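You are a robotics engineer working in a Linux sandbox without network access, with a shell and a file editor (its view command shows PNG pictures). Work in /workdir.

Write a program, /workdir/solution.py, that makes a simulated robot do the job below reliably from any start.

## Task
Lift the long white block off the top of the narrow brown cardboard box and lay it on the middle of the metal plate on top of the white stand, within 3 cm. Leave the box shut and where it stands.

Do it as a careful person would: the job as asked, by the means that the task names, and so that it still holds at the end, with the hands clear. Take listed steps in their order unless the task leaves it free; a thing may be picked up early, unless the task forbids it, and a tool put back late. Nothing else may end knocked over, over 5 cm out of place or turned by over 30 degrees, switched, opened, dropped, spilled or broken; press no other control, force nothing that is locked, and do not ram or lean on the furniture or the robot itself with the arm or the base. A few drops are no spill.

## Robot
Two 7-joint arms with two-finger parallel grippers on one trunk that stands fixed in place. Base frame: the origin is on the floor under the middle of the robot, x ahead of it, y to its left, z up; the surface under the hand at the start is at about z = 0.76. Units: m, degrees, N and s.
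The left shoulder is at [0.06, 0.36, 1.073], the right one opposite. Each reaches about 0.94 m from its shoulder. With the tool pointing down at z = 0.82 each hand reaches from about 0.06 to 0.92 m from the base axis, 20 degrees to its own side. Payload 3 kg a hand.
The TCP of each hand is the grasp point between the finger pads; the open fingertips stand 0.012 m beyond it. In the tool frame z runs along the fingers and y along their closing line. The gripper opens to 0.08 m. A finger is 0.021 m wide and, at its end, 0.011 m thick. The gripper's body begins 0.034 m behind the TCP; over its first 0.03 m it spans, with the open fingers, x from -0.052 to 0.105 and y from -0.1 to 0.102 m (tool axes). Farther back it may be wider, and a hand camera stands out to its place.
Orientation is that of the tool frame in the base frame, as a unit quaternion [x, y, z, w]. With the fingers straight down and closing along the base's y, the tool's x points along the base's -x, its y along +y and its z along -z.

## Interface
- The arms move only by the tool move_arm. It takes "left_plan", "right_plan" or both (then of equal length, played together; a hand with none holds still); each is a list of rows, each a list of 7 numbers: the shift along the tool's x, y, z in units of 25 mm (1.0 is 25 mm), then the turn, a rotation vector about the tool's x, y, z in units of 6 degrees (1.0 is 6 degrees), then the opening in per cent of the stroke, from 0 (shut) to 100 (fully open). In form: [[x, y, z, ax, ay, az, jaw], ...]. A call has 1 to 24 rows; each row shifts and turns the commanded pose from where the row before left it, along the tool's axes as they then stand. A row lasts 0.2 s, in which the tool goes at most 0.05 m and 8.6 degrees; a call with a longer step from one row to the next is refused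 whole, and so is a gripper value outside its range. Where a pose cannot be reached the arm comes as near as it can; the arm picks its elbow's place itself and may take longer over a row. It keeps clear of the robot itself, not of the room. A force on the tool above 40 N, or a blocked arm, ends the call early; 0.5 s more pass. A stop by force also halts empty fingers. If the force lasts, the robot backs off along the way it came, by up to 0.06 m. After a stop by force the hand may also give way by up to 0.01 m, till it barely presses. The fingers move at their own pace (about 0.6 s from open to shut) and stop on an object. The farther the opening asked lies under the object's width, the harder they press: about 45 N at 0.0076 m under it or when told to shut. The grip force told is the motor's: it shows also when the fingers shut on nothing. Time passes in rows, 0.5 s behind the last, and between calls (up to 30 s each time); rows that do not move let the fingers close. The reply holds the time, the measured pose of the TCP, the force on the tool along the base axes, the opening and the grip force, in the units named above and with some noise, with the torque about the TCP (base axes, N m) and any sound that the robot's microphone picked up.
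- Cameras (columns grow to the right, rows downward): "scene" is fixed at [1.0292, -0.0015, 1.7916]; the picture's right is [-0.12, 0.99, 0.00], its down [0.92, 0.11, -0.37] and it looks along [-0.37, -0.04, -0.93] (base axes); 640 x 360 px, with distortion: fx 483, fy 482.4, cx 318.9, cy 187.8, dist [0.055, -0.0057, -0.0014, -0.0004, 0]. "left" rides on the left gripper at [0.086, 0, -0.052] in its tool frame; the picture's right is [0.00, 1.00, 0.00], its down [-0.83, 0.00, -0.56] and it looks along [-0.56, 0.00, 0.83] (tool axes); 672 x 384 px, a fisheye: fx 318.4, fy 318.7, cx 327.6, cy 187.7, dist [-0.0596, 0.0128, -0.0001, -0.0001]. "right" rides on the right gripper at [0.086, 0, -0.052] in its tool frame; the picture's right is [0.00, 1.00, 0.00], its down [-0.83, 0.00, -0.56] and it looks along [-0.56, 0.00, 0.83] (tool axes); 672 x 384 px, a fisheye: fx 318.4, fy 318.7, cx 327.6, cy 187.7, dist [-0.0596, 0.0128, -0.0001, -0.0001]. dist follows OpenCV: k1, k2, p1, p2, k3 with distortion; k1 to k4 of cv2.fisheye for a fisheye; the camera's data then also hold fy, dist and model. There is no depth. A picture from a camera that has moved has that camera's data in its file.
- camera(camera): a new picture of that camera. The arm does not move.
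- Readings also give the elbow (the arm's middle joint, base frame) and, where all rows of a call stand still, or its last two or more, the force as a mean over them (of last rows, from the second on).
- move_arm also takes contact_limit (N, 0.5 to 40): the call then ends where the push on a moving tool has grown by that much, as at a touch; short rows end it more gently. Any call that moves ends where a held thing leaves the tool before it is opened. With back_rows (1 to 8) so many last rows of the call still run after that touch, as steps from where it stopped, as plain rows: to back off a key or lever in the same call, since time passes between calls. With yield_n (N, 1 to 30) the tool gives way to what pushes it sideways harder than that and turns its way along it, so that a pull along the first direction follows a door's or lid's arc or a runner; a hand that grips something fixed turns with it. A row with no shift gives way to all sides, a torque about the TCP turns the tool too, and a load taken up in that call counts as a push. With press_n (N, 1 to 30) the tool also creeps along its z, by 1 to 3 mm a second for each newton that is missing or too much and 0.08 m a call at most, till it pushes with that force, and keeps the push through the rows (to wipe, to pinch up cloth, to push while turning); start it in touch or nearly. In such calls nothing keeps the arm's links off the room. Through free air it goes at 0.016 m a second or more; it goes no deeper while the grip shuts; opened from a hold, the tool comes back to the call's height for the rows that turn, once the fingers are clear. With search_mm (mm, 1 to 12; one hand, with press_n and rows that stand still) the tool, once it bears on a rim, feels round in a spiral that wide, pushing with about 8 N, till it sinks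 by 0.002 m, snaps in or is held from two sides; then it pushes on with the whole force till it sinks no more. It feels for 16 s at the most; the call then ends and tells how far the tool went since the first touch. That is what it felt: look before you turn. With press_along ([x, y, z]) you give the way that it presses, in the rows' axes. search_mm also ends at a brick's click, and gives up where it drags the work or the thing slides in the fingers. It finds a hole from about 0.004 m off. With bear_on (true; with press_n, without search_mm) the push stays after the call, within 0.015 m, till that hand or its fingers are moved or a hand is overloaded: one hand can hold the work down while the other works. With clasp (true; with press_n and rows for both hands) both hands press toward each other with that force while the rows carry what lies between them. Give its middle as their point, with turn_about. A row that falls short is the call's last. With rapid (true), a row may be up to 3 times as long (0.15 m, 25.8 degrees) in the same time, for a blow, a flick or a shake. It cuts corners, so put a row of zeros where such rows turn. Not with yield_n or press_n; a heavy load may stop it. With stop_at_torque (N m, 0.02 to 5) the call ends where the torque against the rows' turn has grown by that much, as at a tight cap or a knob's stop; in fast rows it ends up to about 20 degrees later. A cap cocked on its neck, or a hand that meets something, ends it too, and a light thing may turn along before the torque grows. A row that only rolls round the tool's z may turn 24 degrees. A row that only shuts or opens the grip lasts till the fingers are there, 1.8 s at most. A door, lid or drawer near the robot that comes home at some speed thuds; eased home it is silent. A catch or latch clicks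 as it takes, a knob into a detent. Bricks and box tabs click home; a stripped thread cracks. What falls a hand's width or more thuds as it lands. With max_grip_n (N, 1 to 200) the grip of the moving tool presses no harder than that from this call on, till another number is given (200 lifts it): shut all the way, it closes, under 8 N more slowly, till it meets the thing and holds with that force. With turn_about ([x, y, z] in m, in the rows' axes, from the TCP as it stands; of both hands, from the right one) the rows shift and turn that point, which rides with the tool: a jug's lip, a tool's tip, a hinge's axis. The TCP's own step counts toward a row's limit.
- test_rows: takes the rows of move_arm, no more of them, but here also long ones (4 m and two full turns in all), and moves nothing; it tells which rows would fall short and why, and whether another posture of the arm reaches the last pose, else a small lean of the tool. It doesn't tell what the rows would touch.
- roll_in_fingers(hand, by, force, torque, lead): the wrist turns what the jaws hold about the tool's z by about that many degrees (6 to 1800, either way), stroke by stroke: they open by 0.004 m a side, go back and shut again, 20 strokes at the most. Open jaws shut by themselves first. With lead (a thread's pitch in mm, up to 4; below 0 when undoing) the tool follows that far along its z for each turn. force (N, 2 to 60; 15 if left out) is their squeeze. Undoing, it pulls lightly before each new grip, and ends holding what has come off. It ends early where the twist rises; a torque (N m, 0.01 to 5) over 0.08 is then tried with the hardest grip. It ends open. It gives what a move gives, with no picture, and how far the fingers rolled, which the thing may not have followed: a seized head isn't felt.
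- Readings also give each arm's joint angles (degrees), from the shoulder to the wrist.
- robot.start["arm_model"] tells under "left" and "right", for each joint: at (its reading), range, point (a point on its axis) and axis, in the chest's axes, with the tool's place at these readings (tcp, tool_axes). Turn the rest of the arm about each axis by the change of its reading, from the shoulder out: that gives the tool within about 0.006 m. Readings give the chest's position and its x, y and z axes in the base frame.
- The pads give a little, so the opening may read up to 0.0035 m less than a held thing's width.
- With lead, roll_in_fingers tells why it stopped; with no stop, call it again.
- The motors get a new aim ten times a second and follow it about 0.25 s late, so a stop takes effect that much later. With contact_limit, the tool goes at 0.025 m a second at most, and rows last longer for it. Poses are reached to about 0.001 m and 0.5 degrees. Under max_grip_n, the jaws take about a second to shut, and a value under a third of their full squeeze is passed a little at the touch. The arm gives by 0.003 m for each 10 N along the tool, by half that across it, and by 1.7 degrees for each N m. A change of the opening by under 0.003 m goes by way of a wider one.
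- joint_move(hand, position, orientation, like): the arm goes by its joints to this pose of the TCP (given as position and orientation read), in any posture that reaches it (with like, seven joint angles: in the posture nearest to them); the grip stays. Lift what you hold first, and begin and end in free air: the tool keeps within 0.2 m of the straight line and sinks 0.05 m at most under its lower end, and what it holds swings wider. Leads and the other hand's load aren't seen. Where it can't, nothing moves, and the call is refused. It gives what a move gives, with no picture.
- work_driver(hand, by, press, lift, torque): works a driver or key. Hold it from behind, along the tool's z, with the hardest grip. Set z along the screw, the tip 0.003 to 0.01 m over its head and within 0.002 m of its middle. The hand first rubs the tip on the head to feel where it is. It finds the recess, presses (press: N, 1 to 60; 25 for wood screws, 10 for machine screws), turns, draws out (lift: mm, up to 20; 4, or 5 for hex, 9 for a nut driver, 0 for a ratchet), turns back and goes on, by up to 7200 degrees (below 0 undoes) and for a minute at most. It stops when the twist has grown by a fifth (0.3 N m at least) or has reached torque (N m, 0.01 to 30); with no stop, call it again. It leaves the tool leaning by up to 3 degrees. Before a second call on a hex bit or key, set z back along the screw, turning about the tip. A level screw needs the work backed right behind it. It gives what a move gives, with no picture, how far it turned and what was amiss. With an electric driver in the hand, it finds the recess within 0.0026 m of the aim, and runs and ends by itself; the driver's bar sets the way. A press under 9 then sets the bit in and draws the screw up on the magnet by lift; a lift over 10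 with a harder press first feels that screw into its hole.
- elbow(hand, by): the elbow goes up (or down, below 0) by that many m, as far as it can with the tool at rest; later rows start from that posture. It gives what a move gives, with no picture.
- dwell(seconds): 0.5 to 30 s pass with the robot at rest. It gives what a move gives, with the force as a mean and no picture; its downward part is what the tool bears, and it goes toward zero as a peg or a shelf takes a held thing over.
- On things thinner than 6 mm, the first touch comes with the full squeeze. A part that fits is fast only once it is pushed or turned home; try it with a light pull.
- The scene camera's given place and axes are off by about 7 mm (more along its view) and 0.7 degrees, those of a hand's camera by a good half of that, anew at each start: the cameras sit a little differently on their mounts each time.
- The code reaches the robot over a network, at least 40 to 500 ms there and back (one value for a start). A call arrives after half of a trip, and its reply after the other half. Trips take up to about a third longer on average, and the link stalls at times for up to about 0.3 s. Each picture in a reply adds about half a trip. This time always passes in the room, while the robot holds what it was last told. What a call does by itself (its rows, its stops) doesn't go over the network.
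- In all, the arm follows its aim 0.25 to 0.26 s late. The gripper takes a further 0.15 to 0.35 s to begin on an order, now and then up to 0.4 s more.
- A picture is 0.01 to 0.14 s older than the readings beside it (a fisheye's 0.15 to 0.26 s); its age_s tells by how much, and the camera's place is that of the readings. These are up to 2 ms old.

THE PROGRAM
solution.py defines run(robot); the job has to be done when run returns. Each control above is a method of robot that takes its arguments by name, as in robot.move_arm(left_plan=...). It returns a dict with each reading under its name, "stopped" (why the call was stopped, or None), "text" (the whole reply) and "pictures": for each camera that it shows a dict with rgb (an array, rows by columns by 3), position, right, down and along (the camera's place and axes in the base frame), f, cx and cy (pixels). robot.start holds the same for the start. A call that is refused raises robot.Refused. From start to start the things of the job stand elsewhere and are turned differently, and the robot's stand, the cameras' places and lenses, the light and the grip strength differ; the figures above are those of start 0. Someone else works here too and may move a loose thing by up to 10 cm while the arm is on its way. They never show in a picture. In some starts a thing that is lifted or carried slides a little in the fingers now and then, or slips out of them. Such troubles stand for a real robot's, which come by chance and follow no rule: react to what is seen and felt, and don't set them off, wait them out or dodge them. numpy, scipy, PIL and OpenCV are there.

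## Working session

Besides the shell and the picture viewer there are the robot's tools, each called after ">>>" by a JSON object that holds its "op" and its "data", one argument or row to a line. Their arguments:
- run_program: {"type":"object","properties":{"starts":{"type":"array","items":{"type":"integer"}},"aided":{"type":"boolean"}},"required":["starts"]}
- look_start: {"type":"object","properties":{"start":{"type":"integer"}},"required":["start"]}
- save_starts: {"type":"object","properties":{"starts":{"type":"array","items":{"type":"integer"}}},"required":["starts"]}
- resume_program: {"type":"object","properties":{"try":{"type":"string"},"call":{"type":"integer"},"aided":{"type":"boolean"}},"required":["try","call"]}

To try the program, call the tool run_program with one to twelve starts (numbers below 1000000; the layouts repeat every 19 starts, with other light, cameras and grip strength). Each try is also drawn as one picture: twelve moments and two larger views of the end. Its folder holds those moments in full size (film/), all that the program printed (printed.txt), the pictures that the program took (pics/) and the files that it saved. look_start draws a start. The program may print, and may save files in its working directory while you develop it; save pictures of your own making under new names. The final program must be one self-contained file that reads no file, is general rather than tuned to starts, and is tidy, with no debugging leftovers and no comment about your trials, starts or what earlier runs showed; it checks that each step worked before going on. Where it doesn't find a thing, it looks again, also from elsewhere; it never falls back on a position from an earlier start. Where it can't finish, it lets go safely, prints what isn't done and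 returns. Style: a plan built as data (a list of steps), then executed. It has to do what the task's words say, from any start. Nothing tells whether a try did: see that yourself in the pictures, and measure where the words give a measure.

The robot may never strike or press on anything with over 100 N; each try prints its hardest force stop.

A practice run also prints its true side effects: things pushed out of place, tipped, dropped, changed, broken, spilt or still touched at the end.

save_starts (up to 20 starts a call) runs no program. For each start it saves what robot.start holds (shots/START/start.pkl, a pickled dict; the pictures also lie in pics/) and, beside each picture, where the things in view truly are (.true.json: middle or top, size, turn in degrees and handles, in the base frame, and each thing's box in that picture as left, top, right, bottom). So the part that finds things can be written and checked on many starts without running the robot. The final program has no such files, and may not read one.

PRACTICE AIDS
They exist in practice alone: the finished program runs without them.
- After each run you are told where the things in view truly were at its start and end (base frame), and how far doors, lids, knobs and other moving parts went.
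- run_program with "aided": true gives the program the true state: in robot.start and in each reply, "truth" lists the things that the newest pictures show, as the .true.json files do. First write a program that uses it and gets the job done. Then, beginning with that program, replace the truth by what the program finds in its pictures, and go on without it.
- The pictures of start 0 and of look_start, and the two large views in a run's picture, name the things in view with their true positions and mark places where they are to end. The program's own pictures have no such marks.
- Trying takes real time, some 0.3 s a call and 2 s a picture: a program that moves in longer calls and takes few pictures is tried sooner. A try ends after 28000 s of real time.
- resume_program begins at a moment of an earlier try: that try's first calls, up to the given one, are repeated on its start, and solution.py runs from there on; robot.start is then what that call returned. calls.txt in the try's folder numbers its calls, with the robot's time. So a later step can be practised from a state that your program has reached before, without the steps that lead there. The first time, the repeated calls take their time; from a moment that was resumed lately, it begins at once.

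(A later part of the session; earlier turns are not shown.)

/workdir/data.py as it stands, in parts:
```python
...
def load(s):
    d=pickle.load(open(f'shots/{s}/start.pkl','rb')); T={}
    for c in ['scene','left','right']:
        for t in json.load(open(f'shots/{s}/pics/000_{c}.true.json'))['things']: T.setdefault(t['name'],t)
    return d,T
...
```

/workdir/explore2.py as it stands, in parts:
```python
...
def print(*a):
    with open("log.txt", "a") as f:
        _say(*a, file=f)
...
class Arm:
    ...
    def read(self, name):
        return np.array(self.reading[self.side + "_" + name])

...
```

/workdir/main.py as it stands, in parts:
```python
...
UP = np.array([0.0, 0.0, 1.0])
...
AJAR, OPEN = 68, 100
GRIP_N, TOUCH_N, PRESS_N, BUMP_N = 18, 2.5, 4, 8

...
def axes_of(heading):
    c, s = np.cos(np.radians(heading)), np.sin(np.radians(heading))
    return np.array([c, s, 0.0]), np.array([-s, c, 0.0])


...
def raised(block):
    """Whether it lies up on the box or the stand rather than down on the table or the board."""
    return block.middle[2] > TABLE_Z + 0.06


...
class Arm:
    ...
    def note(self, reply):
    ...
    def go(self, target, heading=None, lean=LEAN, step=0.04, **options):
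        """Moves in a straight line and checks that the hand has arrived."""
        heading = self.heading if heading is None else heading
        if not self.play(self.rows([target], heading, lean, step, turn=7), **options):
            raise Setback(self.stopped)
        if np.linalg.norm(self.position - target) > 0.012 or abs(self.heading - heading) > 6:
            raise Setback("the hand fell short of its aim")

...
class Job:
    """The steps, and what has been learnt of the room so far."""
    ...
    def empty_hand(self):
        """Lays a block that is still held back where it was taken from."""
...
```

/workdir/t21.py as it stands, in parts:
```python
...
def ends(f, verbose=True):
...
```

>>> {"op": "run_program", "data": {
  "starts": [3000,3001,3002,3003,3004,3005,3006,3007,3008],
  "aided": false
}}

```text
start 3000: the program ran to its end; ended at 93 s after 61 calls; force stops 0; side effects: none; picture: runs/032_start3000/film.png
truly, at the start (base frame, m): white block middle [0.683, -0.003, 0.883]; mounting plate top [0.9, -0.19, 0.928], turned -90.0 degrees; cardboard box lid middle [0.661, 0.005, 0.874], turned to -0.0 degrees (shut 0.0, open 150.0); cardboard box middle [0.657, 0.005, 0.816], turned -93.0 degrees; usb lead middle [0.666, 0.154, 0.764]; yellow sticky flag middle [0.535, -0.202, 0.777], turned 85.0 degrees; yellow sticky flag middle [0.599, -0.219, 0.779], turned 178.0 degrees; data lead middle [0.767, 0.092, 0.766]; black board middle [0.634, -0.227, 0.768], turned -92.0 degrees; data plug middle [0.612, 0.305, 0.764], turned 30.0 degrees; flat usb plug middle [0.516, 0.306, 0.764], turned -5.0 degrees; yellow sticky flag middle [0.574, -0.468, 0.76], turned 138.0 degrees; jog button middle [0.68, 0.42, 0.803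], slid to -0.0 (shut 0.0, open 0.003); red stop knob middle [0.742, 0.42, 0.819], slid to 0.0 (shut 0.0, open 0.007)
truly, at the end (base frame, m): white block middle [0.895, -0.189, 0.936]; mounting plate top [0.9, -0.19, 0.928], turned -90.0 degrees; yellow sticky flag middle [0.599, -0.219, 0.779], turned 178.0 degrees; yellow sticky flag middle [0.535, -0.202, 0.777], turned 85.0 degrees; cardboard box lid middle [0.661, 0.005, 0.874], turned to -0.0 degrees (shut 0.0, open 150.0); black board middle [0.634, -0.227, 0.768], turned -92.0 degrees; control box power switch middle [0.802, -0.237, 0.796], turned to 9.0 degrees (shut -9.0, open 9.0); clear button middle [0.802, -0.212, 0.796], slid to -0.0 (shut 0.0, open 0.002); home button middle [0.802, -0.19, 0.797], slid to -0.0 (shut 0.0, open 0.002); cardboard box middle [0.657, 0.005, 0.816], turned -93.0 degrees; self test button middle [0.802, -0.166, 0.798], slid to -0.0 (shut 0.0, open 0.002)
truly, parts that move: cardboard box lid turns from 0 (shut) to 150 (open) degrees: -0 at the start, -0 to -0 on the way, -0 at the end; jog button slides from 0 (shut) to 3 (open) mm: -0 at the start, -0 to -0 on the way, -0 at the end; red stop knob slides from 0 (shut) to 7 (open) mm: 0 at the start, 0 to 0 on the way, 0 at the end; self test button slides from 0 (shut) to 2 (open) mm: -0 at the start, -0 to -0 on the way, -0 at the end; home button slides from 0 (shut) to 2 (open) mm: -0 at the start, -0 to -0 on the way, -0 at the end; clear button slides from 0 (shut) to 2 (open) mm: -0 at the start, -0 to -0 on the way, -0 at the end; control box power switch turns from -9 (shut) to 9 (open) degrees: 9 at the start, 9 to 9 on the way, 9 at the end
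Could not lift the block: the block has shifted in the fingers.
The block lies 0.2 cm from the plate's middle.
Done.

start 3001: the program ran to its end; ended at 77 s after 55 calls; force stops 0; side effects: none; picture: runs/032_start3001/film.png
truly, at the start (base frame, m): white block middle [0.692, 0.066, 0.883]; mounting plate top [0.9, -0.14, 0.928], turned -90.0 degrees; cardboard box lid middle [0.661, 0.055, 0.874], turned to -0.0 degrees (shut 0.0, open 150.0); yellow sticky flag middle [0.535, -0.152, 0.777], turned 85.0 degrees; yellow sticky flag middle [0.599, -0.169, 0.779], turned 178.0 degrees
truly, at the end (base frame, m): white block middle [0.894, -0.14, 0.936]; mounting plate top [0.9, -0.14, 0.928], turned -90.0 degrees; yellow sticky flag middle [0.599, -0.169, 0.779], turned 178.0 degrees; yellow sticky flag middle [0.535, -0.152, 0.777], turned 85.0 degrees; black board middle [0.634, -0.177, 0.768], turned -92.0 degrees; cardboard box lid middle [0.661, 0.055, 0.874], turned to -0.0 degrees (shut 0.0, open 150.0); yellow sticky flag middle [0.574, -0.418, 0.76], turned 138.0 degrees; control box power switch middle [0.802, -0.187, 0.796], turned to 9.0 degrees (shut -9.0, open 9.0); clear button middle [0.802, -0.162, 0.796], slid to -0.0 (shut 0.0, open 0.002); home button middle [0.802, -0.14, 0.797], slid to -0.0 (shut 0.0, open 0.002); self test button middle [0.802, -0.116, 0.798], slid to -0.0 (shut 0.0, open 0.002)
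truly, parts that move: cardboard box lid turns from 0 (shut) to 150 (open) degrees: -0 at the start, -0 to -0 on the way, -0 at the end; self test button slides from 0 (shut) to 2 (open) mm: -0 at the start, -0 to -0 on the way, -0 at the end; home button slides from 0 (shut) to 2 (open) mm: -0 at the start, -0 to -0 on the way, -0 at the end; clear button slides from 0 (shut) to 2 (open) mm: -0 at the start, -0 to -0 on the way, -0 at the end; control box power switch turns from -9 (shut) to 9 (open) degrees: 9 at the start, 9 to 9 on the way, 9 at the end
Could not lift the block: the block has shifted in the fingers.
The block lies 0.2 cm from the plate's middle.
Done.

start 3002: the program ran to its end; ended at 58 s after 32 calls; force stops 0; side effects: none; picture: runs/032_start3002/film.png
truly, at the start (base frame, m): white block middle [0.705, 0.092, 0.883]; mounting plate top [0.9, -0.09, 0.928], turned -90.0 degrees; cardboard box lid middle [0.661, 0.105, 0.874], turned to -0.0 degrees (shut 0.0, open 150.0); cardboard box middle [0.657, 0.105, 0.816], turned -93.0 degrees; yellow sticky flag middle [0.599, -0.119, 0.779], turned 178.0 degrees
truly, at the end (base frame, m): white block middle [0.898, -0.088, 0.936]; mounting plate top [0.9, -0.09, 0.928], turned -90.0 degrees; yellow sticky flag middle [0.599, -0.119, 0.779], turned 178.0 degrees; yellow sticky flag middle [0.535, -0.102, 0.777], turned 85.0 degrees; black board middle [0.634, -0.127, 0.768], turned -92.0 degrees; yellow sticky flag middle [0.574, -0.368, 0.76], turned 138.0 degrees; small screwdriver middle [0.613, -0.444, 0.767], turned -53.0 degrees; control box power switch middle [0.802, -0.137, 0.796], turned to 9.0 degrees (shut -9.0, open 9.0); clear button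 middle [0.802, -0.112, 0.796], slid to -0.0 (shut 0.0, open 0.002); flat usb plug middle [0.516, 0.406, 0.764], turned -5.0 degrees
truly, parts that move: cardboard box lid turns from 0 (shut) to 150 (open) degrees: -0 at the start, -0 to -0 on the way, -0 at the end; control box power switch turns from -9 (shut) to 9 (open) degrees: 9 at the start, 9 to 9 on the way, 9 at the end; self test button slides from 0 (shut) to 2 (open) mm: -0 at the start, -0 to -0 on the way, -0 at the end; home button slides from 0 (shut) to 2 (open) mm: -0 at the start, -0 to -0 on the way, -0 at the end; clear button slides from 0 (shut) to 2 (open) mm: -0 at the start, -0 to -0 on the way, -0 at the end
The block lies 0.3 cm from the plate's middle.
Done.

start 3003: the program ran to its end; ended at 60 s after 32 calls; force stops 0; side effects: none; picture: runs/032_start3003/film.png
truly, at the start (base frame, m): white block middle [0.615, 0.084, 0.883]; mounting plate top [0.9, -0.09, 0.928], turned -90.0 degrees; cardboard box lid middle [0.661, 0.105, 0.874], turned to -0.0 degrees (shut 0.0, open 150.0); cardboard box middle [0.657, 0.105, 0.816], turned -93.0 degrees; usb lead middle [0.666, 0.254, 0.764]
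truly, at the end (base frame, m): white block middle [0.897, -0.091, 0.936]; mounting plate top [0.9, -0.09, 0.928], turned -90.0 degrees; yellow sticky flag middle [0.599, -0.119, 0.779], turned 178.0 degrees; yellow sticky flag middle [0.535, -0.102, 0.777], turned 85.0 degrees; black board middle [0.634, -0.127, 0.768], turned -92.0 degrees; yellow sticky flag middle [0.574, -0.368, 0.76], turned 138.0 degrees; small screwdriver middle [0.613, -0.444, 0.767], turned -53.0 degrees; control box power switch middle [0.802, -0.137, 0.796], turned to 9.0 degrees (shut -9.0, open 9.0); clear button middle [0.802, -0.112, 0.796], slid to -0.0 (shut 0.0, open 0.002); flat usb plug middle [0.516, 0.406, 0.764], turned -5.0 degrees
truly, parts that move: cardboard box lid turns from 0 (shut) to 150 (open) degrees: -0 at the start, -0 to -0 on the way, -0 at the end; self test button slides from 0 (shut) to 2 (open) mm: -0 at the start, -0 to -0 on the way, -0 at the end; home button slides from 0 (shut) to 2 (open) mm: -0 at the start, -0 to -0 on the way, -0 at the end; clear button slides from 0 (shut) to 2 (open) mm: -0 at the start, -0 to -0 on the way, -0 at the end; control box power switch turns from -9 (shut) to 9 (open) degrees: 9 at the start, 9 to 9 on the way, 9 at the end
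The block lies 0.3 cm from the plate's middle.
Done.

start 3004: the program ran to its end; ended at 61 s after 32 calls; force stops 0; side effects: none; picture: runs/032_start3004/film.png
truly, at the start (base frame, m): white block middle [0.618, 0.079, 0.883]; mounting plate top [0.9, -0.14, 0.928], turned -90.0 degrees; cardboard box lid middle [0.661, 0.055, 0.874], turned to -0.0 degrees (shut 0.0, open 150.0); cardboard box middle [0.657, 0.055, 0.816], turned -93.0 degrees; usb lead middle [0.666, 0.204, 0.764]; yellow sticky flag middle [0.599, -0.169, 0.779], turned 178.0 degrees; flat usb plug middle [0.516, 0.356, 0.764], turned -5.0 degrees; black board middle [0.634, -0.176, 0.768], turned -92.0 degrees; yellow sticky flag middle [0.574, -0.418, 0.76], turned 138.0 degrees; yellow sticky flag middle [0.535, -0.152, 0.777], turned 85.0 degrees
truly, at the end (base frame, m): white block middle [0.894, -0.14, 0.936]; mounting plate top [0.9, -0.14, 0.928], turned -90.0 degrees; yellow sticky flag middle [0.599, -0.169, 0.779], turned 178.0 degrees; yellow sticky flag middle [0.535, -0.152, 0.777], turned 85.0 degrees; black board middle [0.634, -0.176, 0.768], turned -92.0 degrees; cardboard box lid middle [0.661, 0.055, 0.874], turned to -0.0 degrees (shut 0.0, open 150.0); yellow sticky flag middle [0.574, -0.418, 0.76], turned 138.0 degrees; control box power switch middle [0.802, -0.186, 0.796], turned to 9.0 degrees (shut -9.0, open 9.0); clear button middle [0.802, -0.162, 0.796], slid to -0.0 (shut 0.0, open 0.002); home button middle [0.802, -0.14, 0.797], slid to -0.0 (shut 0.0, open 0.002); self test button middle [0.802, -0.116, 0.798], slid to -0.0 (shut 0.0, open 0.002)
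truly, parts that move: cardboard box lid turns from 0 (shut) to 150 (open) degrees: -0 at the start, -0 to -0 on the way, -0 at the end; self test button slides from 0 (shut) to 2 (open) mm: -0 at the start, -0 to -0 on the way, -0 at the end; home button slides from 0 (shut) to 2 (open) mm: -0 at the start, -0 to -0 on the way, -0 at the end; clear button slides from 0 (shut) to 2 (open) mm: -0 at the start, -0 to -0 on the way, -0 at the end; control box power switch turns from -9 (shut) to 9 (open) degrees: 9 at the start, 9 to 9 on the way, 9 at the end
The block lies 0.2 cm from the plate's middle.
Done.

start 3005: the program ran to its end; ended at 712 s after 324 calls; force stops 0; side effects: none; picture: runs/032_start3005/film.png
truly, at the start (base frame, m): white block middle [0.711, 0.048, 0.883]; mounting plate top [0.95, -0.14, 0.928], turned -90.0 degrees; cardboard box lid middle [0.711, 0.055, 0.874], turned to -0.0 degrees (shut 0.0, open 150.0); cardboard box middle [0.707, 0.055, 0.816], turned -93.0 degrees; usb lead middle [0.716, 0.204, 0.764]; data lead middle [0.817, 0.143, 0.766]; data plug middle [0.662, 0.356, 0.764], turned 30.0 degrees; flat usb plug middle [0.566, 0.356, 0.764], turned -5.0 degrees
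truly, at the end (base frame, m): white block middle [0.595, 0.203, 0.771]; mounting plate top [0.95, -0.14, 0.928], turned -90.0 degrees; yellow sticky flag middle [0.585, -0.152, 0.777], turned 85.0 degrees; yellow sticky flag middle [0.649, -0.169, 0.779], turned 178.0 degrees; black board middle [0.684, -0.176, 0.768], turned -92.0 degrees; cardboard box lid middle [0.711, 0.055, 0.874], turned to -0.0 degrees (shut 0.0, open 150.0); yellow sticky flag middle [0.624, -0.418, 0.76], turned 138.0 degrees
truly, parts that move: cardboard box lid turns from 0 (shut) to 150 (open) degrees: -0 at the start, -0 to -0 on the way, -0 at the end; self test button slides from 0 (shut) to 2 (open) mm: -0 at the start, -0 to -0 on the way, -0 at the end; home button slides from 0 (shut) to 2 (open) mm: -0 at the start, -0 to -0 on the way, -0 at the end; clear button slides from 0 (shut) to 2 (open) mm: -0 at the start, -0 to -0 on the way, -0 at the end; control box power switch turns from -9 (shut) to 9 (open) degrees: 9 at the start, 9 to 9 on the way, 9 at the end; jog button slides from 0 (shut) to 3 (open) mm: -0 at the start, -0 to -0 on the way, -0 at the end; red stop knob slides from 0 (shut) to 7 (open) mm: 0 at the start, 0 to 0 on the way, 0 at the end
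Could not lift the block: stopped in row 5 (right hand): the held thing left the tool; the commanded pose is now the measured one.
Could not lift the block: stopped in row 5 (right hand): the held thing left the tool; the commanded pose is now the measured one.
Could not make room to grip it: the block isn't where it seemed to be.
Could not make room to grip it: the block isn't where it seemed to be.
Could not make room to grip it: the block isn't where it seemed to be.
Could not make room to grip it: the fingertips did not land on the block.
Could not get over the block: the hand fell short of its aim.
Could not find the block: the hand fell short of its aim.
Could not reach the block: the hand can't get at the block where it lies.
Could not find the block: the hand fell short of its aim.
Could not find the block: the hand fell short of its aim.
Could not find the block: the hand fell short of its aim.
Could not get over the block: the hand fell short of its aim.
Not done: get over the block, reach the block, grip the block, lift the block, carry the block, lay the block on the plate, check where it lies, withdraw.

start 3006: the program ran to its end; ended at 59 s after 32 calls; force stops 0; side effects: none; picture: runs/032_start3006/film.png
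truly, at the start (base frame, m): white block middle [0.627, -0.016, 0.883]; mounting plate top [0.9, -0.19, 0.928], turned -90.0 degrees; cardboard box lid middle [0.661, 0.005, 0.874], turned to -0.0 degrees (shut 0.0, open 150.0); yellow sticky flag middle [0.599, -0.219, 0.779], turned 178.0 degrees; yellow sticky flag middle [0.535, -0.202, 0.777], turned 85.0 degrees; black board middle [0.634, -0.226, 0.768], turned -92.0 degrees; cardboard box middle [0.657, 0.005, 0.816], turned -93.0 degrees; yellow sticky flag middle [0.574, -0.468, 0.76], turned 138.0 degrees; small screwdriver middle [0.613, -0.544, 0.767], turned -53.0 degrees; usb lead middle [0.666, 0.154, 0.764]; flat usb plug middle [0.516, 0.306, 0.764], turned -5.0 degrees
truly, at the end (base frame, m): white block middle [0.895, -0.189, 0.936]; mounting plate top [0.9, -0.19, 0.928], turned -90.0 degrees; yellow sticky flag middle [0.599, -0.219, 0.779], turned 178.0 degrees; yellow sticky flag middle [0.535, -0.202, 0.777], turned 85.0 degrees; cardboard box lid middle [0.661, 0.005, 0.874], turned to -0.0 degrees (shut 0.0, open 150.0); black board middle [0.634, -0.226, 0.768], turned -92.0 degrees; control box power switch middle [0.802, -0.236, 0.796], turned to 9.0 degrees (shut -9.0, open 9.0); clear button middle [0.802, -0.212, 0.796], slid to -0.0 (shut 0.0, open 0.002); home button middle [0.802, -0.19, 0.797], slid to -0.0 (shut 0.0, open 0.002); cardboard box middle [0.657, 0.005, 0.816], turned -93.0 degrees; self test button middle [0.802, -0.166, 0.798], slid to -0.0 (shut 0.0, open 0.002)
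truly, parts that move: cardboard box lid turns from 0 (shut) to 150 (open) degrees: -0 at the start, -0 to -0 on the way, -0 at the end; self test button slides from 0 (shut) to 2 (open) mm: -0 at the start, -0 to -0 on the way, -0 at the end; home button slides from 0 (shut) to 2 (open) mm: -0 at the start, -0 to -0 on the way, -0 at the end; clear button slides from 0 (shut) to 2 (open) mm: -0 at the start, -0 to -0 on the way, -0 at the end; control box power switch turns from -9 (shut) to 9 (open) degrees: 9 at the start, 9 to 9 on the way, 9 at the end
The block lies 0.3 cm from the plate's middle.
Done.

start 3007: the program ran to its end; ended at 52 s after 32 calls; force stops 0; side effects: none; picture: runs/032_start3007/film.png
truly, at the start (base frame, m): white block middle [0.674, 0.002, 0.883]; mounting plate top [0.9, -0.19, 0.928], turned -90.0 degrees; cardboard box lid middle [0.661, 0.005, 0.874], turned to -0.0 degrees (shut 0.0, open 150.0); yellow sticky flag middle [0.599, -0.219, 0.779], turned 178.0 degrees; cardboard box middle [0.657, 0.005, 0.816], turned -93.0 degrees; black board middle [0.634, -0.227, 0.768], turned -92.0 degrees; yellow sticky flag middle [0.535, -0.202, 0.777], turned 85.0 degrees; usb lead middle [0.666, 0.154, 0.764]; yellow sticky flag middle [0.574, -0.468, 0.76], turned 138.0 degrees; small screwdriver middle [0.613, -0.544, 0.767], turned -53.0 degrees; data plug middle [0.612, 0.305, 0.764], turned 30.0 degrees; data lead middle [0.767, 0.092, 0.766]; flat usb plug middle [0.516, 0.306, 0.764], turned -5.0 degrees; driver bit middle [0.679, -0.549, 0.763], turned -88.0 degrees; white stand middle [0.958, -0.195, 0.844], turned -90.0 degrees; control box middle [0.88, -0.198, 0.798], turned -90.0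 degrees
truly, at the end (base frame, m): white block middle [0.895, -0.195, 0.936]; mounting plate top [0.9, -0.19, 0.928], turned -90.0 degrees; yellow sticky flag middle [0.599, -0.219, 0.779], turned 178.0 degrees; yellow sticky flag middle [0.535, -0.202, 0.777], turned 85.0 degrees; cardboard box lid middle [0.661, 0.005, 0.874], turned to -0.0 degrees (shut 0.0, open 150.0); black board middle [0.634, -0.227, 0.768], turned -92.0 degrees; control box power switch middle [0.802, -0.237, 0.796], turned to 9.0 degrees (shut -9.0, open 9.0); clear button middle [0.802, -0.212, 0.796], slid to -0.0 (shut 0.0, open 0.002); home button middle [0.802, -0.19, 0.797], slid to -0.0 (shut 0.0, open 0.002); cardboard box middle [0.657, 0.005, 0.816], turned -93.0 degrees; self test button middle [0.802, -0.166, 0.798], slid to -0.0 (shut 0.0, open 0.002)
truly, parts that move: cardboard box lid turns from 0 (shut) to 150 (open) degrees: -0 at the start, -0 to -0 on the way, -0 at the end; self test button slides from 0 (shut) to 2 (open) mm: -0 at the start, -0 to -0 on the way, -0 at the end; home button slides from 0 (shut) to 2 (open) mm: -0 at the start, -0 to -0 on the way, -0 at the end; clear button slides from 0 (shut) to 2 (open) mm: -0 at the start, -0 to -0 on the way, -0 at the end; control box power switch turns from -9 (shut) to 9 (open) degrees: 9 at the start, 9 to 9 on the way, 9 at the end
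The block lies 0.5 cm from the plate's middle.
Done.

start 3008: the program ran to its end; ended at 57 s after 32 calls; force stops 0; side effects: none; picture: runs/032_start3008/film.png
truly, at the start (base frame, m): white block middle [0.657, 0.023, 0.883]; mounting plate top [0.9, -0.19, 0.928], turned -90.0 degrees; cardboard box lid middle [0.661, 0.005, 0.874], turned to -0.0 degrees (shut 0.0, open 150.0); cardboard box middle [0.657, 0.005, 0.816], turned -93.0 degrees; usb lead middle [0.666, 0.154, 0.764]; yellow sticky flag middle [0.599, -0.219, 0.779], turned 178.0 degrees; yellow sticky flag middle [0.535, -0.202, 0.777], turned 85.0 degrees; black board middle [0.634, -0.227, 0.768], turned -92.0 degrees; flat usb plug middle [0.516, 0.306, 0.764], turned -5.0 degrees; data plug middle [0.612, 0.305, 0.764], turned 30.0 degrees; yellow sticky flag middle [0.574, -0.468, 0.76], turned 138.0 degrees; data lead middle [0.767, 0.092, 0.766]; small screwdriver middle [0.613, -0.544, 0.767], turned -53.0 degrees
truly, at the end (base frame, m): white block middle [0.894, -0.191, 0.936]; mounting plate top [0.9, -0.19, 0.928], turned -90.0 degrees; yellow sticky flag middle [0.599, -0.219, 0.779], turned 178.0 degrees; yellow sticky flag middle [0.535, -0.202, 0.777], turned 85.0 degrees; cardboard box lid middle [0.661, 0.004, 0.874], turned to -0.0 degrees (shut 0.0, open 150.0); black board middle [0.634, -0.227, 0.768], turned -92.0 degrees; control box power switch middle [0.802, -0.237, 0.796], turned to 9.0 degrees (shut -9.0, open 9.0); clear button middle [0.802, -0.212, 0.796], slid to -0.0 (shut 0.0, open 0.002); home button middle [0.802, -0.19, 0.797], slid to -0.0 (shut 0.0, open 0.002); cardboard box middle [0.657, 0.005, 0.816], turned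 -93.0 degrees; self test button middle [0.802, -0.166, 0.798], slid to -0.0 (shut 0.0, open 0.002)
truly, parts that move: cardboard box lid turns from 0 (shut) to 150 (open) degrees: -0 at the start, -0 to -0 on the way, -0 at the end; self test button slides from 0 (shut) to 2 (open) mm: -0 at the start, -0 to -0 on the way, -0 at the end; home button slides from 0 (shut) to 2 (open) mm: -0 at the start, -0 to -0 on the way, -0 at the end; clear button slides from 0 (shut) to 2 (open) mm: -0 at the start, -0 to -0 on the way, -0 at the end; control box power switch turns from -9 (shut) to 9 (open) degrees: 9 at the start, 9 to 9 on the way, 9 at the end
The block lies 0.3 cm from the plate's middle.
Done.
```

```bash
cd /workdir && cat > mm.py <<'E'
import sys
from PIL import Image, ImageDraw
fs=sys.argv[1:]
W,H=448,256; C=3 if len(fs)<=9 else 4
M=Image.new('RGB',(C*W,((len(fs)+C-1)//C)*H))
for i,f in enumerate(fs):
    im=Image.open(f).convert('RGB').resize((W,H))
    ImageDraw.Draw(im).text((5,5),f.replace('runs/','').replace('/pics/',' ')[:-4],fill=(255,255,0))
    M.paste(im,(i%C*W,i//C*H))
M.save('mm.png')
E
for s in 3000 3001 3005; do ls runs/032_start$s/pics | grep png | grep -v 000_ | sed 's/.png//' | tr '\n' ' '; echo; done
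python3 - <<'E'
import glob,json,t21
for s in (3000,3001):
    for f in sorted(glob.glob(f'runs/032_start{s}/pics/*right.png')):
        if 1.055<json.load(open(f[:-4]+'.json'))['position'][2]<1.075: print(f,t21.ends(f,False))
E
```

```text
007_right 011_right 017_right 027_right 038_scene 042_right 045_right 051_right 061_right 071_right 
007_right 011_right 016_right 027_right 031_scene 035_right 038_right 044_right 054_right 064_right 
007_right 011_right 017_right 030_scene 034_right 038_right 044_right 057_scene 062_right 066_right 070_right 100_right 103_right 110_right 111_scene 114_right 115_scene 118_right 119_scene 122_right 123_scene 126_right 129_right 133_right 161_right 164_right 170_right 171_scene 174_right 175_scene 178_right 179_scene 182_right 183_scene 186_right 189_right 192_right 219_right 223_right 228_right 229_scene 232_right 233_scene 236_right 237_scene 240_right 241_scene 244_right 247_right 250_right 275_right 276_scene 279_right 280_scene 283_right 284_scene 287_right 288_scene 291_right 294_right 297_right 302_right 306_scene 309_scene 313_right 316_right 319_right 324_right 331_scene 334_scene 337_scene 341_scene 344_right 347_right 350_right 355_right 
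runs/032_start3000/pics/027_right.png (array([0.0373, 0.004 , 0.0014]), np.float64(0.0007787260000922946))
runs/032_start3000/pics/061_right.png (array([0.0355, 0.0036, 0.0117]), np.float64(0.00021846308630953104))
runs/032_start3001/pics/027_right.png (array([ 0.0339,  0.0018, -0.0154]), np.float64(-0.0005393680300783826))
runs/032_start3001/pics/054_right.png (array([0.0377, 0.0005, 0.0022]), np.float64(0.0012486179142528822))
```

View /workdir/runs/032_start3005/film.png

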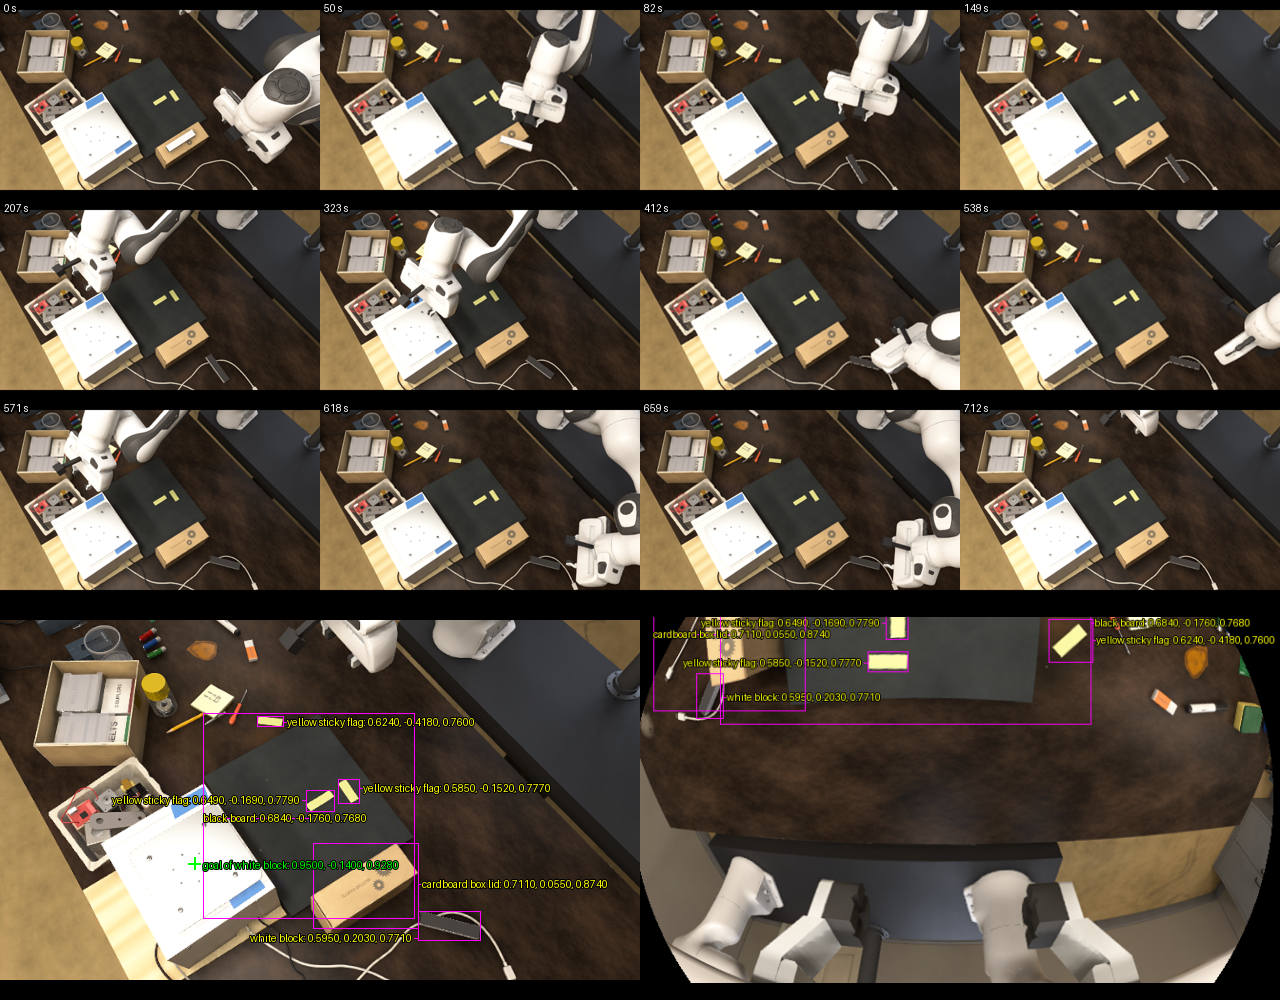

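```bash
cd /workdir && P=runs/032_start; python3 mm.py ${P}3000/pics/027_right.png ${P}3000/pics/061_right.png ${P}3001/pics/027_right.png ${P}3005/pics/017_right.png ${P}3005/pics/044_right.png ${P}3005/pics/066_right.png ${P}3005/pics/100_right.png ${P}3005/pics/294_right.png ${P}3005/pics/302_right.png; python3 - <<'E'
import re
L=open('/workdir/runs/032_start3005/calls.txt').read().split('\n')
print(' | '.join(l for l in L[16:52]))
E
```

```text
17 31.4 s move_arm | 18 34.0 s move_arm | 19 35.0 s move_arm | 20 37.1 s move_arm | 21 39.7 s move_arm | 22 41.1 s dwell | 23 42.9 s move_arm | 24 43.2 s camera | 25 43.8 s test_rows | 26 44.9 s move_arm | 27 47.0 s move_arm | 28 47.4 s camera | 29 47.9 s test_rows | 30 49.4 s move_arm | 31 49.9 s camera | 32 50.4 s test_rows | 33 50.8 s test_rows | 34 54.3 s move_arm | 35 57.4 s move_arm | 36 57.7 s camera | 37 58.3 s test_rows | 38 59.5 s move_arm | 39 65.1 s move_arm | 40 67.7 s move_arm | 41 68.7 s move_arm | 42 70.9 s move_arm | 43 73.5 s move_arm | 44 74.8 s dwell | 45 76.3 s move_arm | 46 76.6 s camera | 47 77.2 s test_rows | 48 78.3 s move_arm | 49 81.9 s move_arm | 50 82.2 s camera | 51 88.8 s test_rows | 52 90.5 s move_arm
```

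View /workdir/mm.png

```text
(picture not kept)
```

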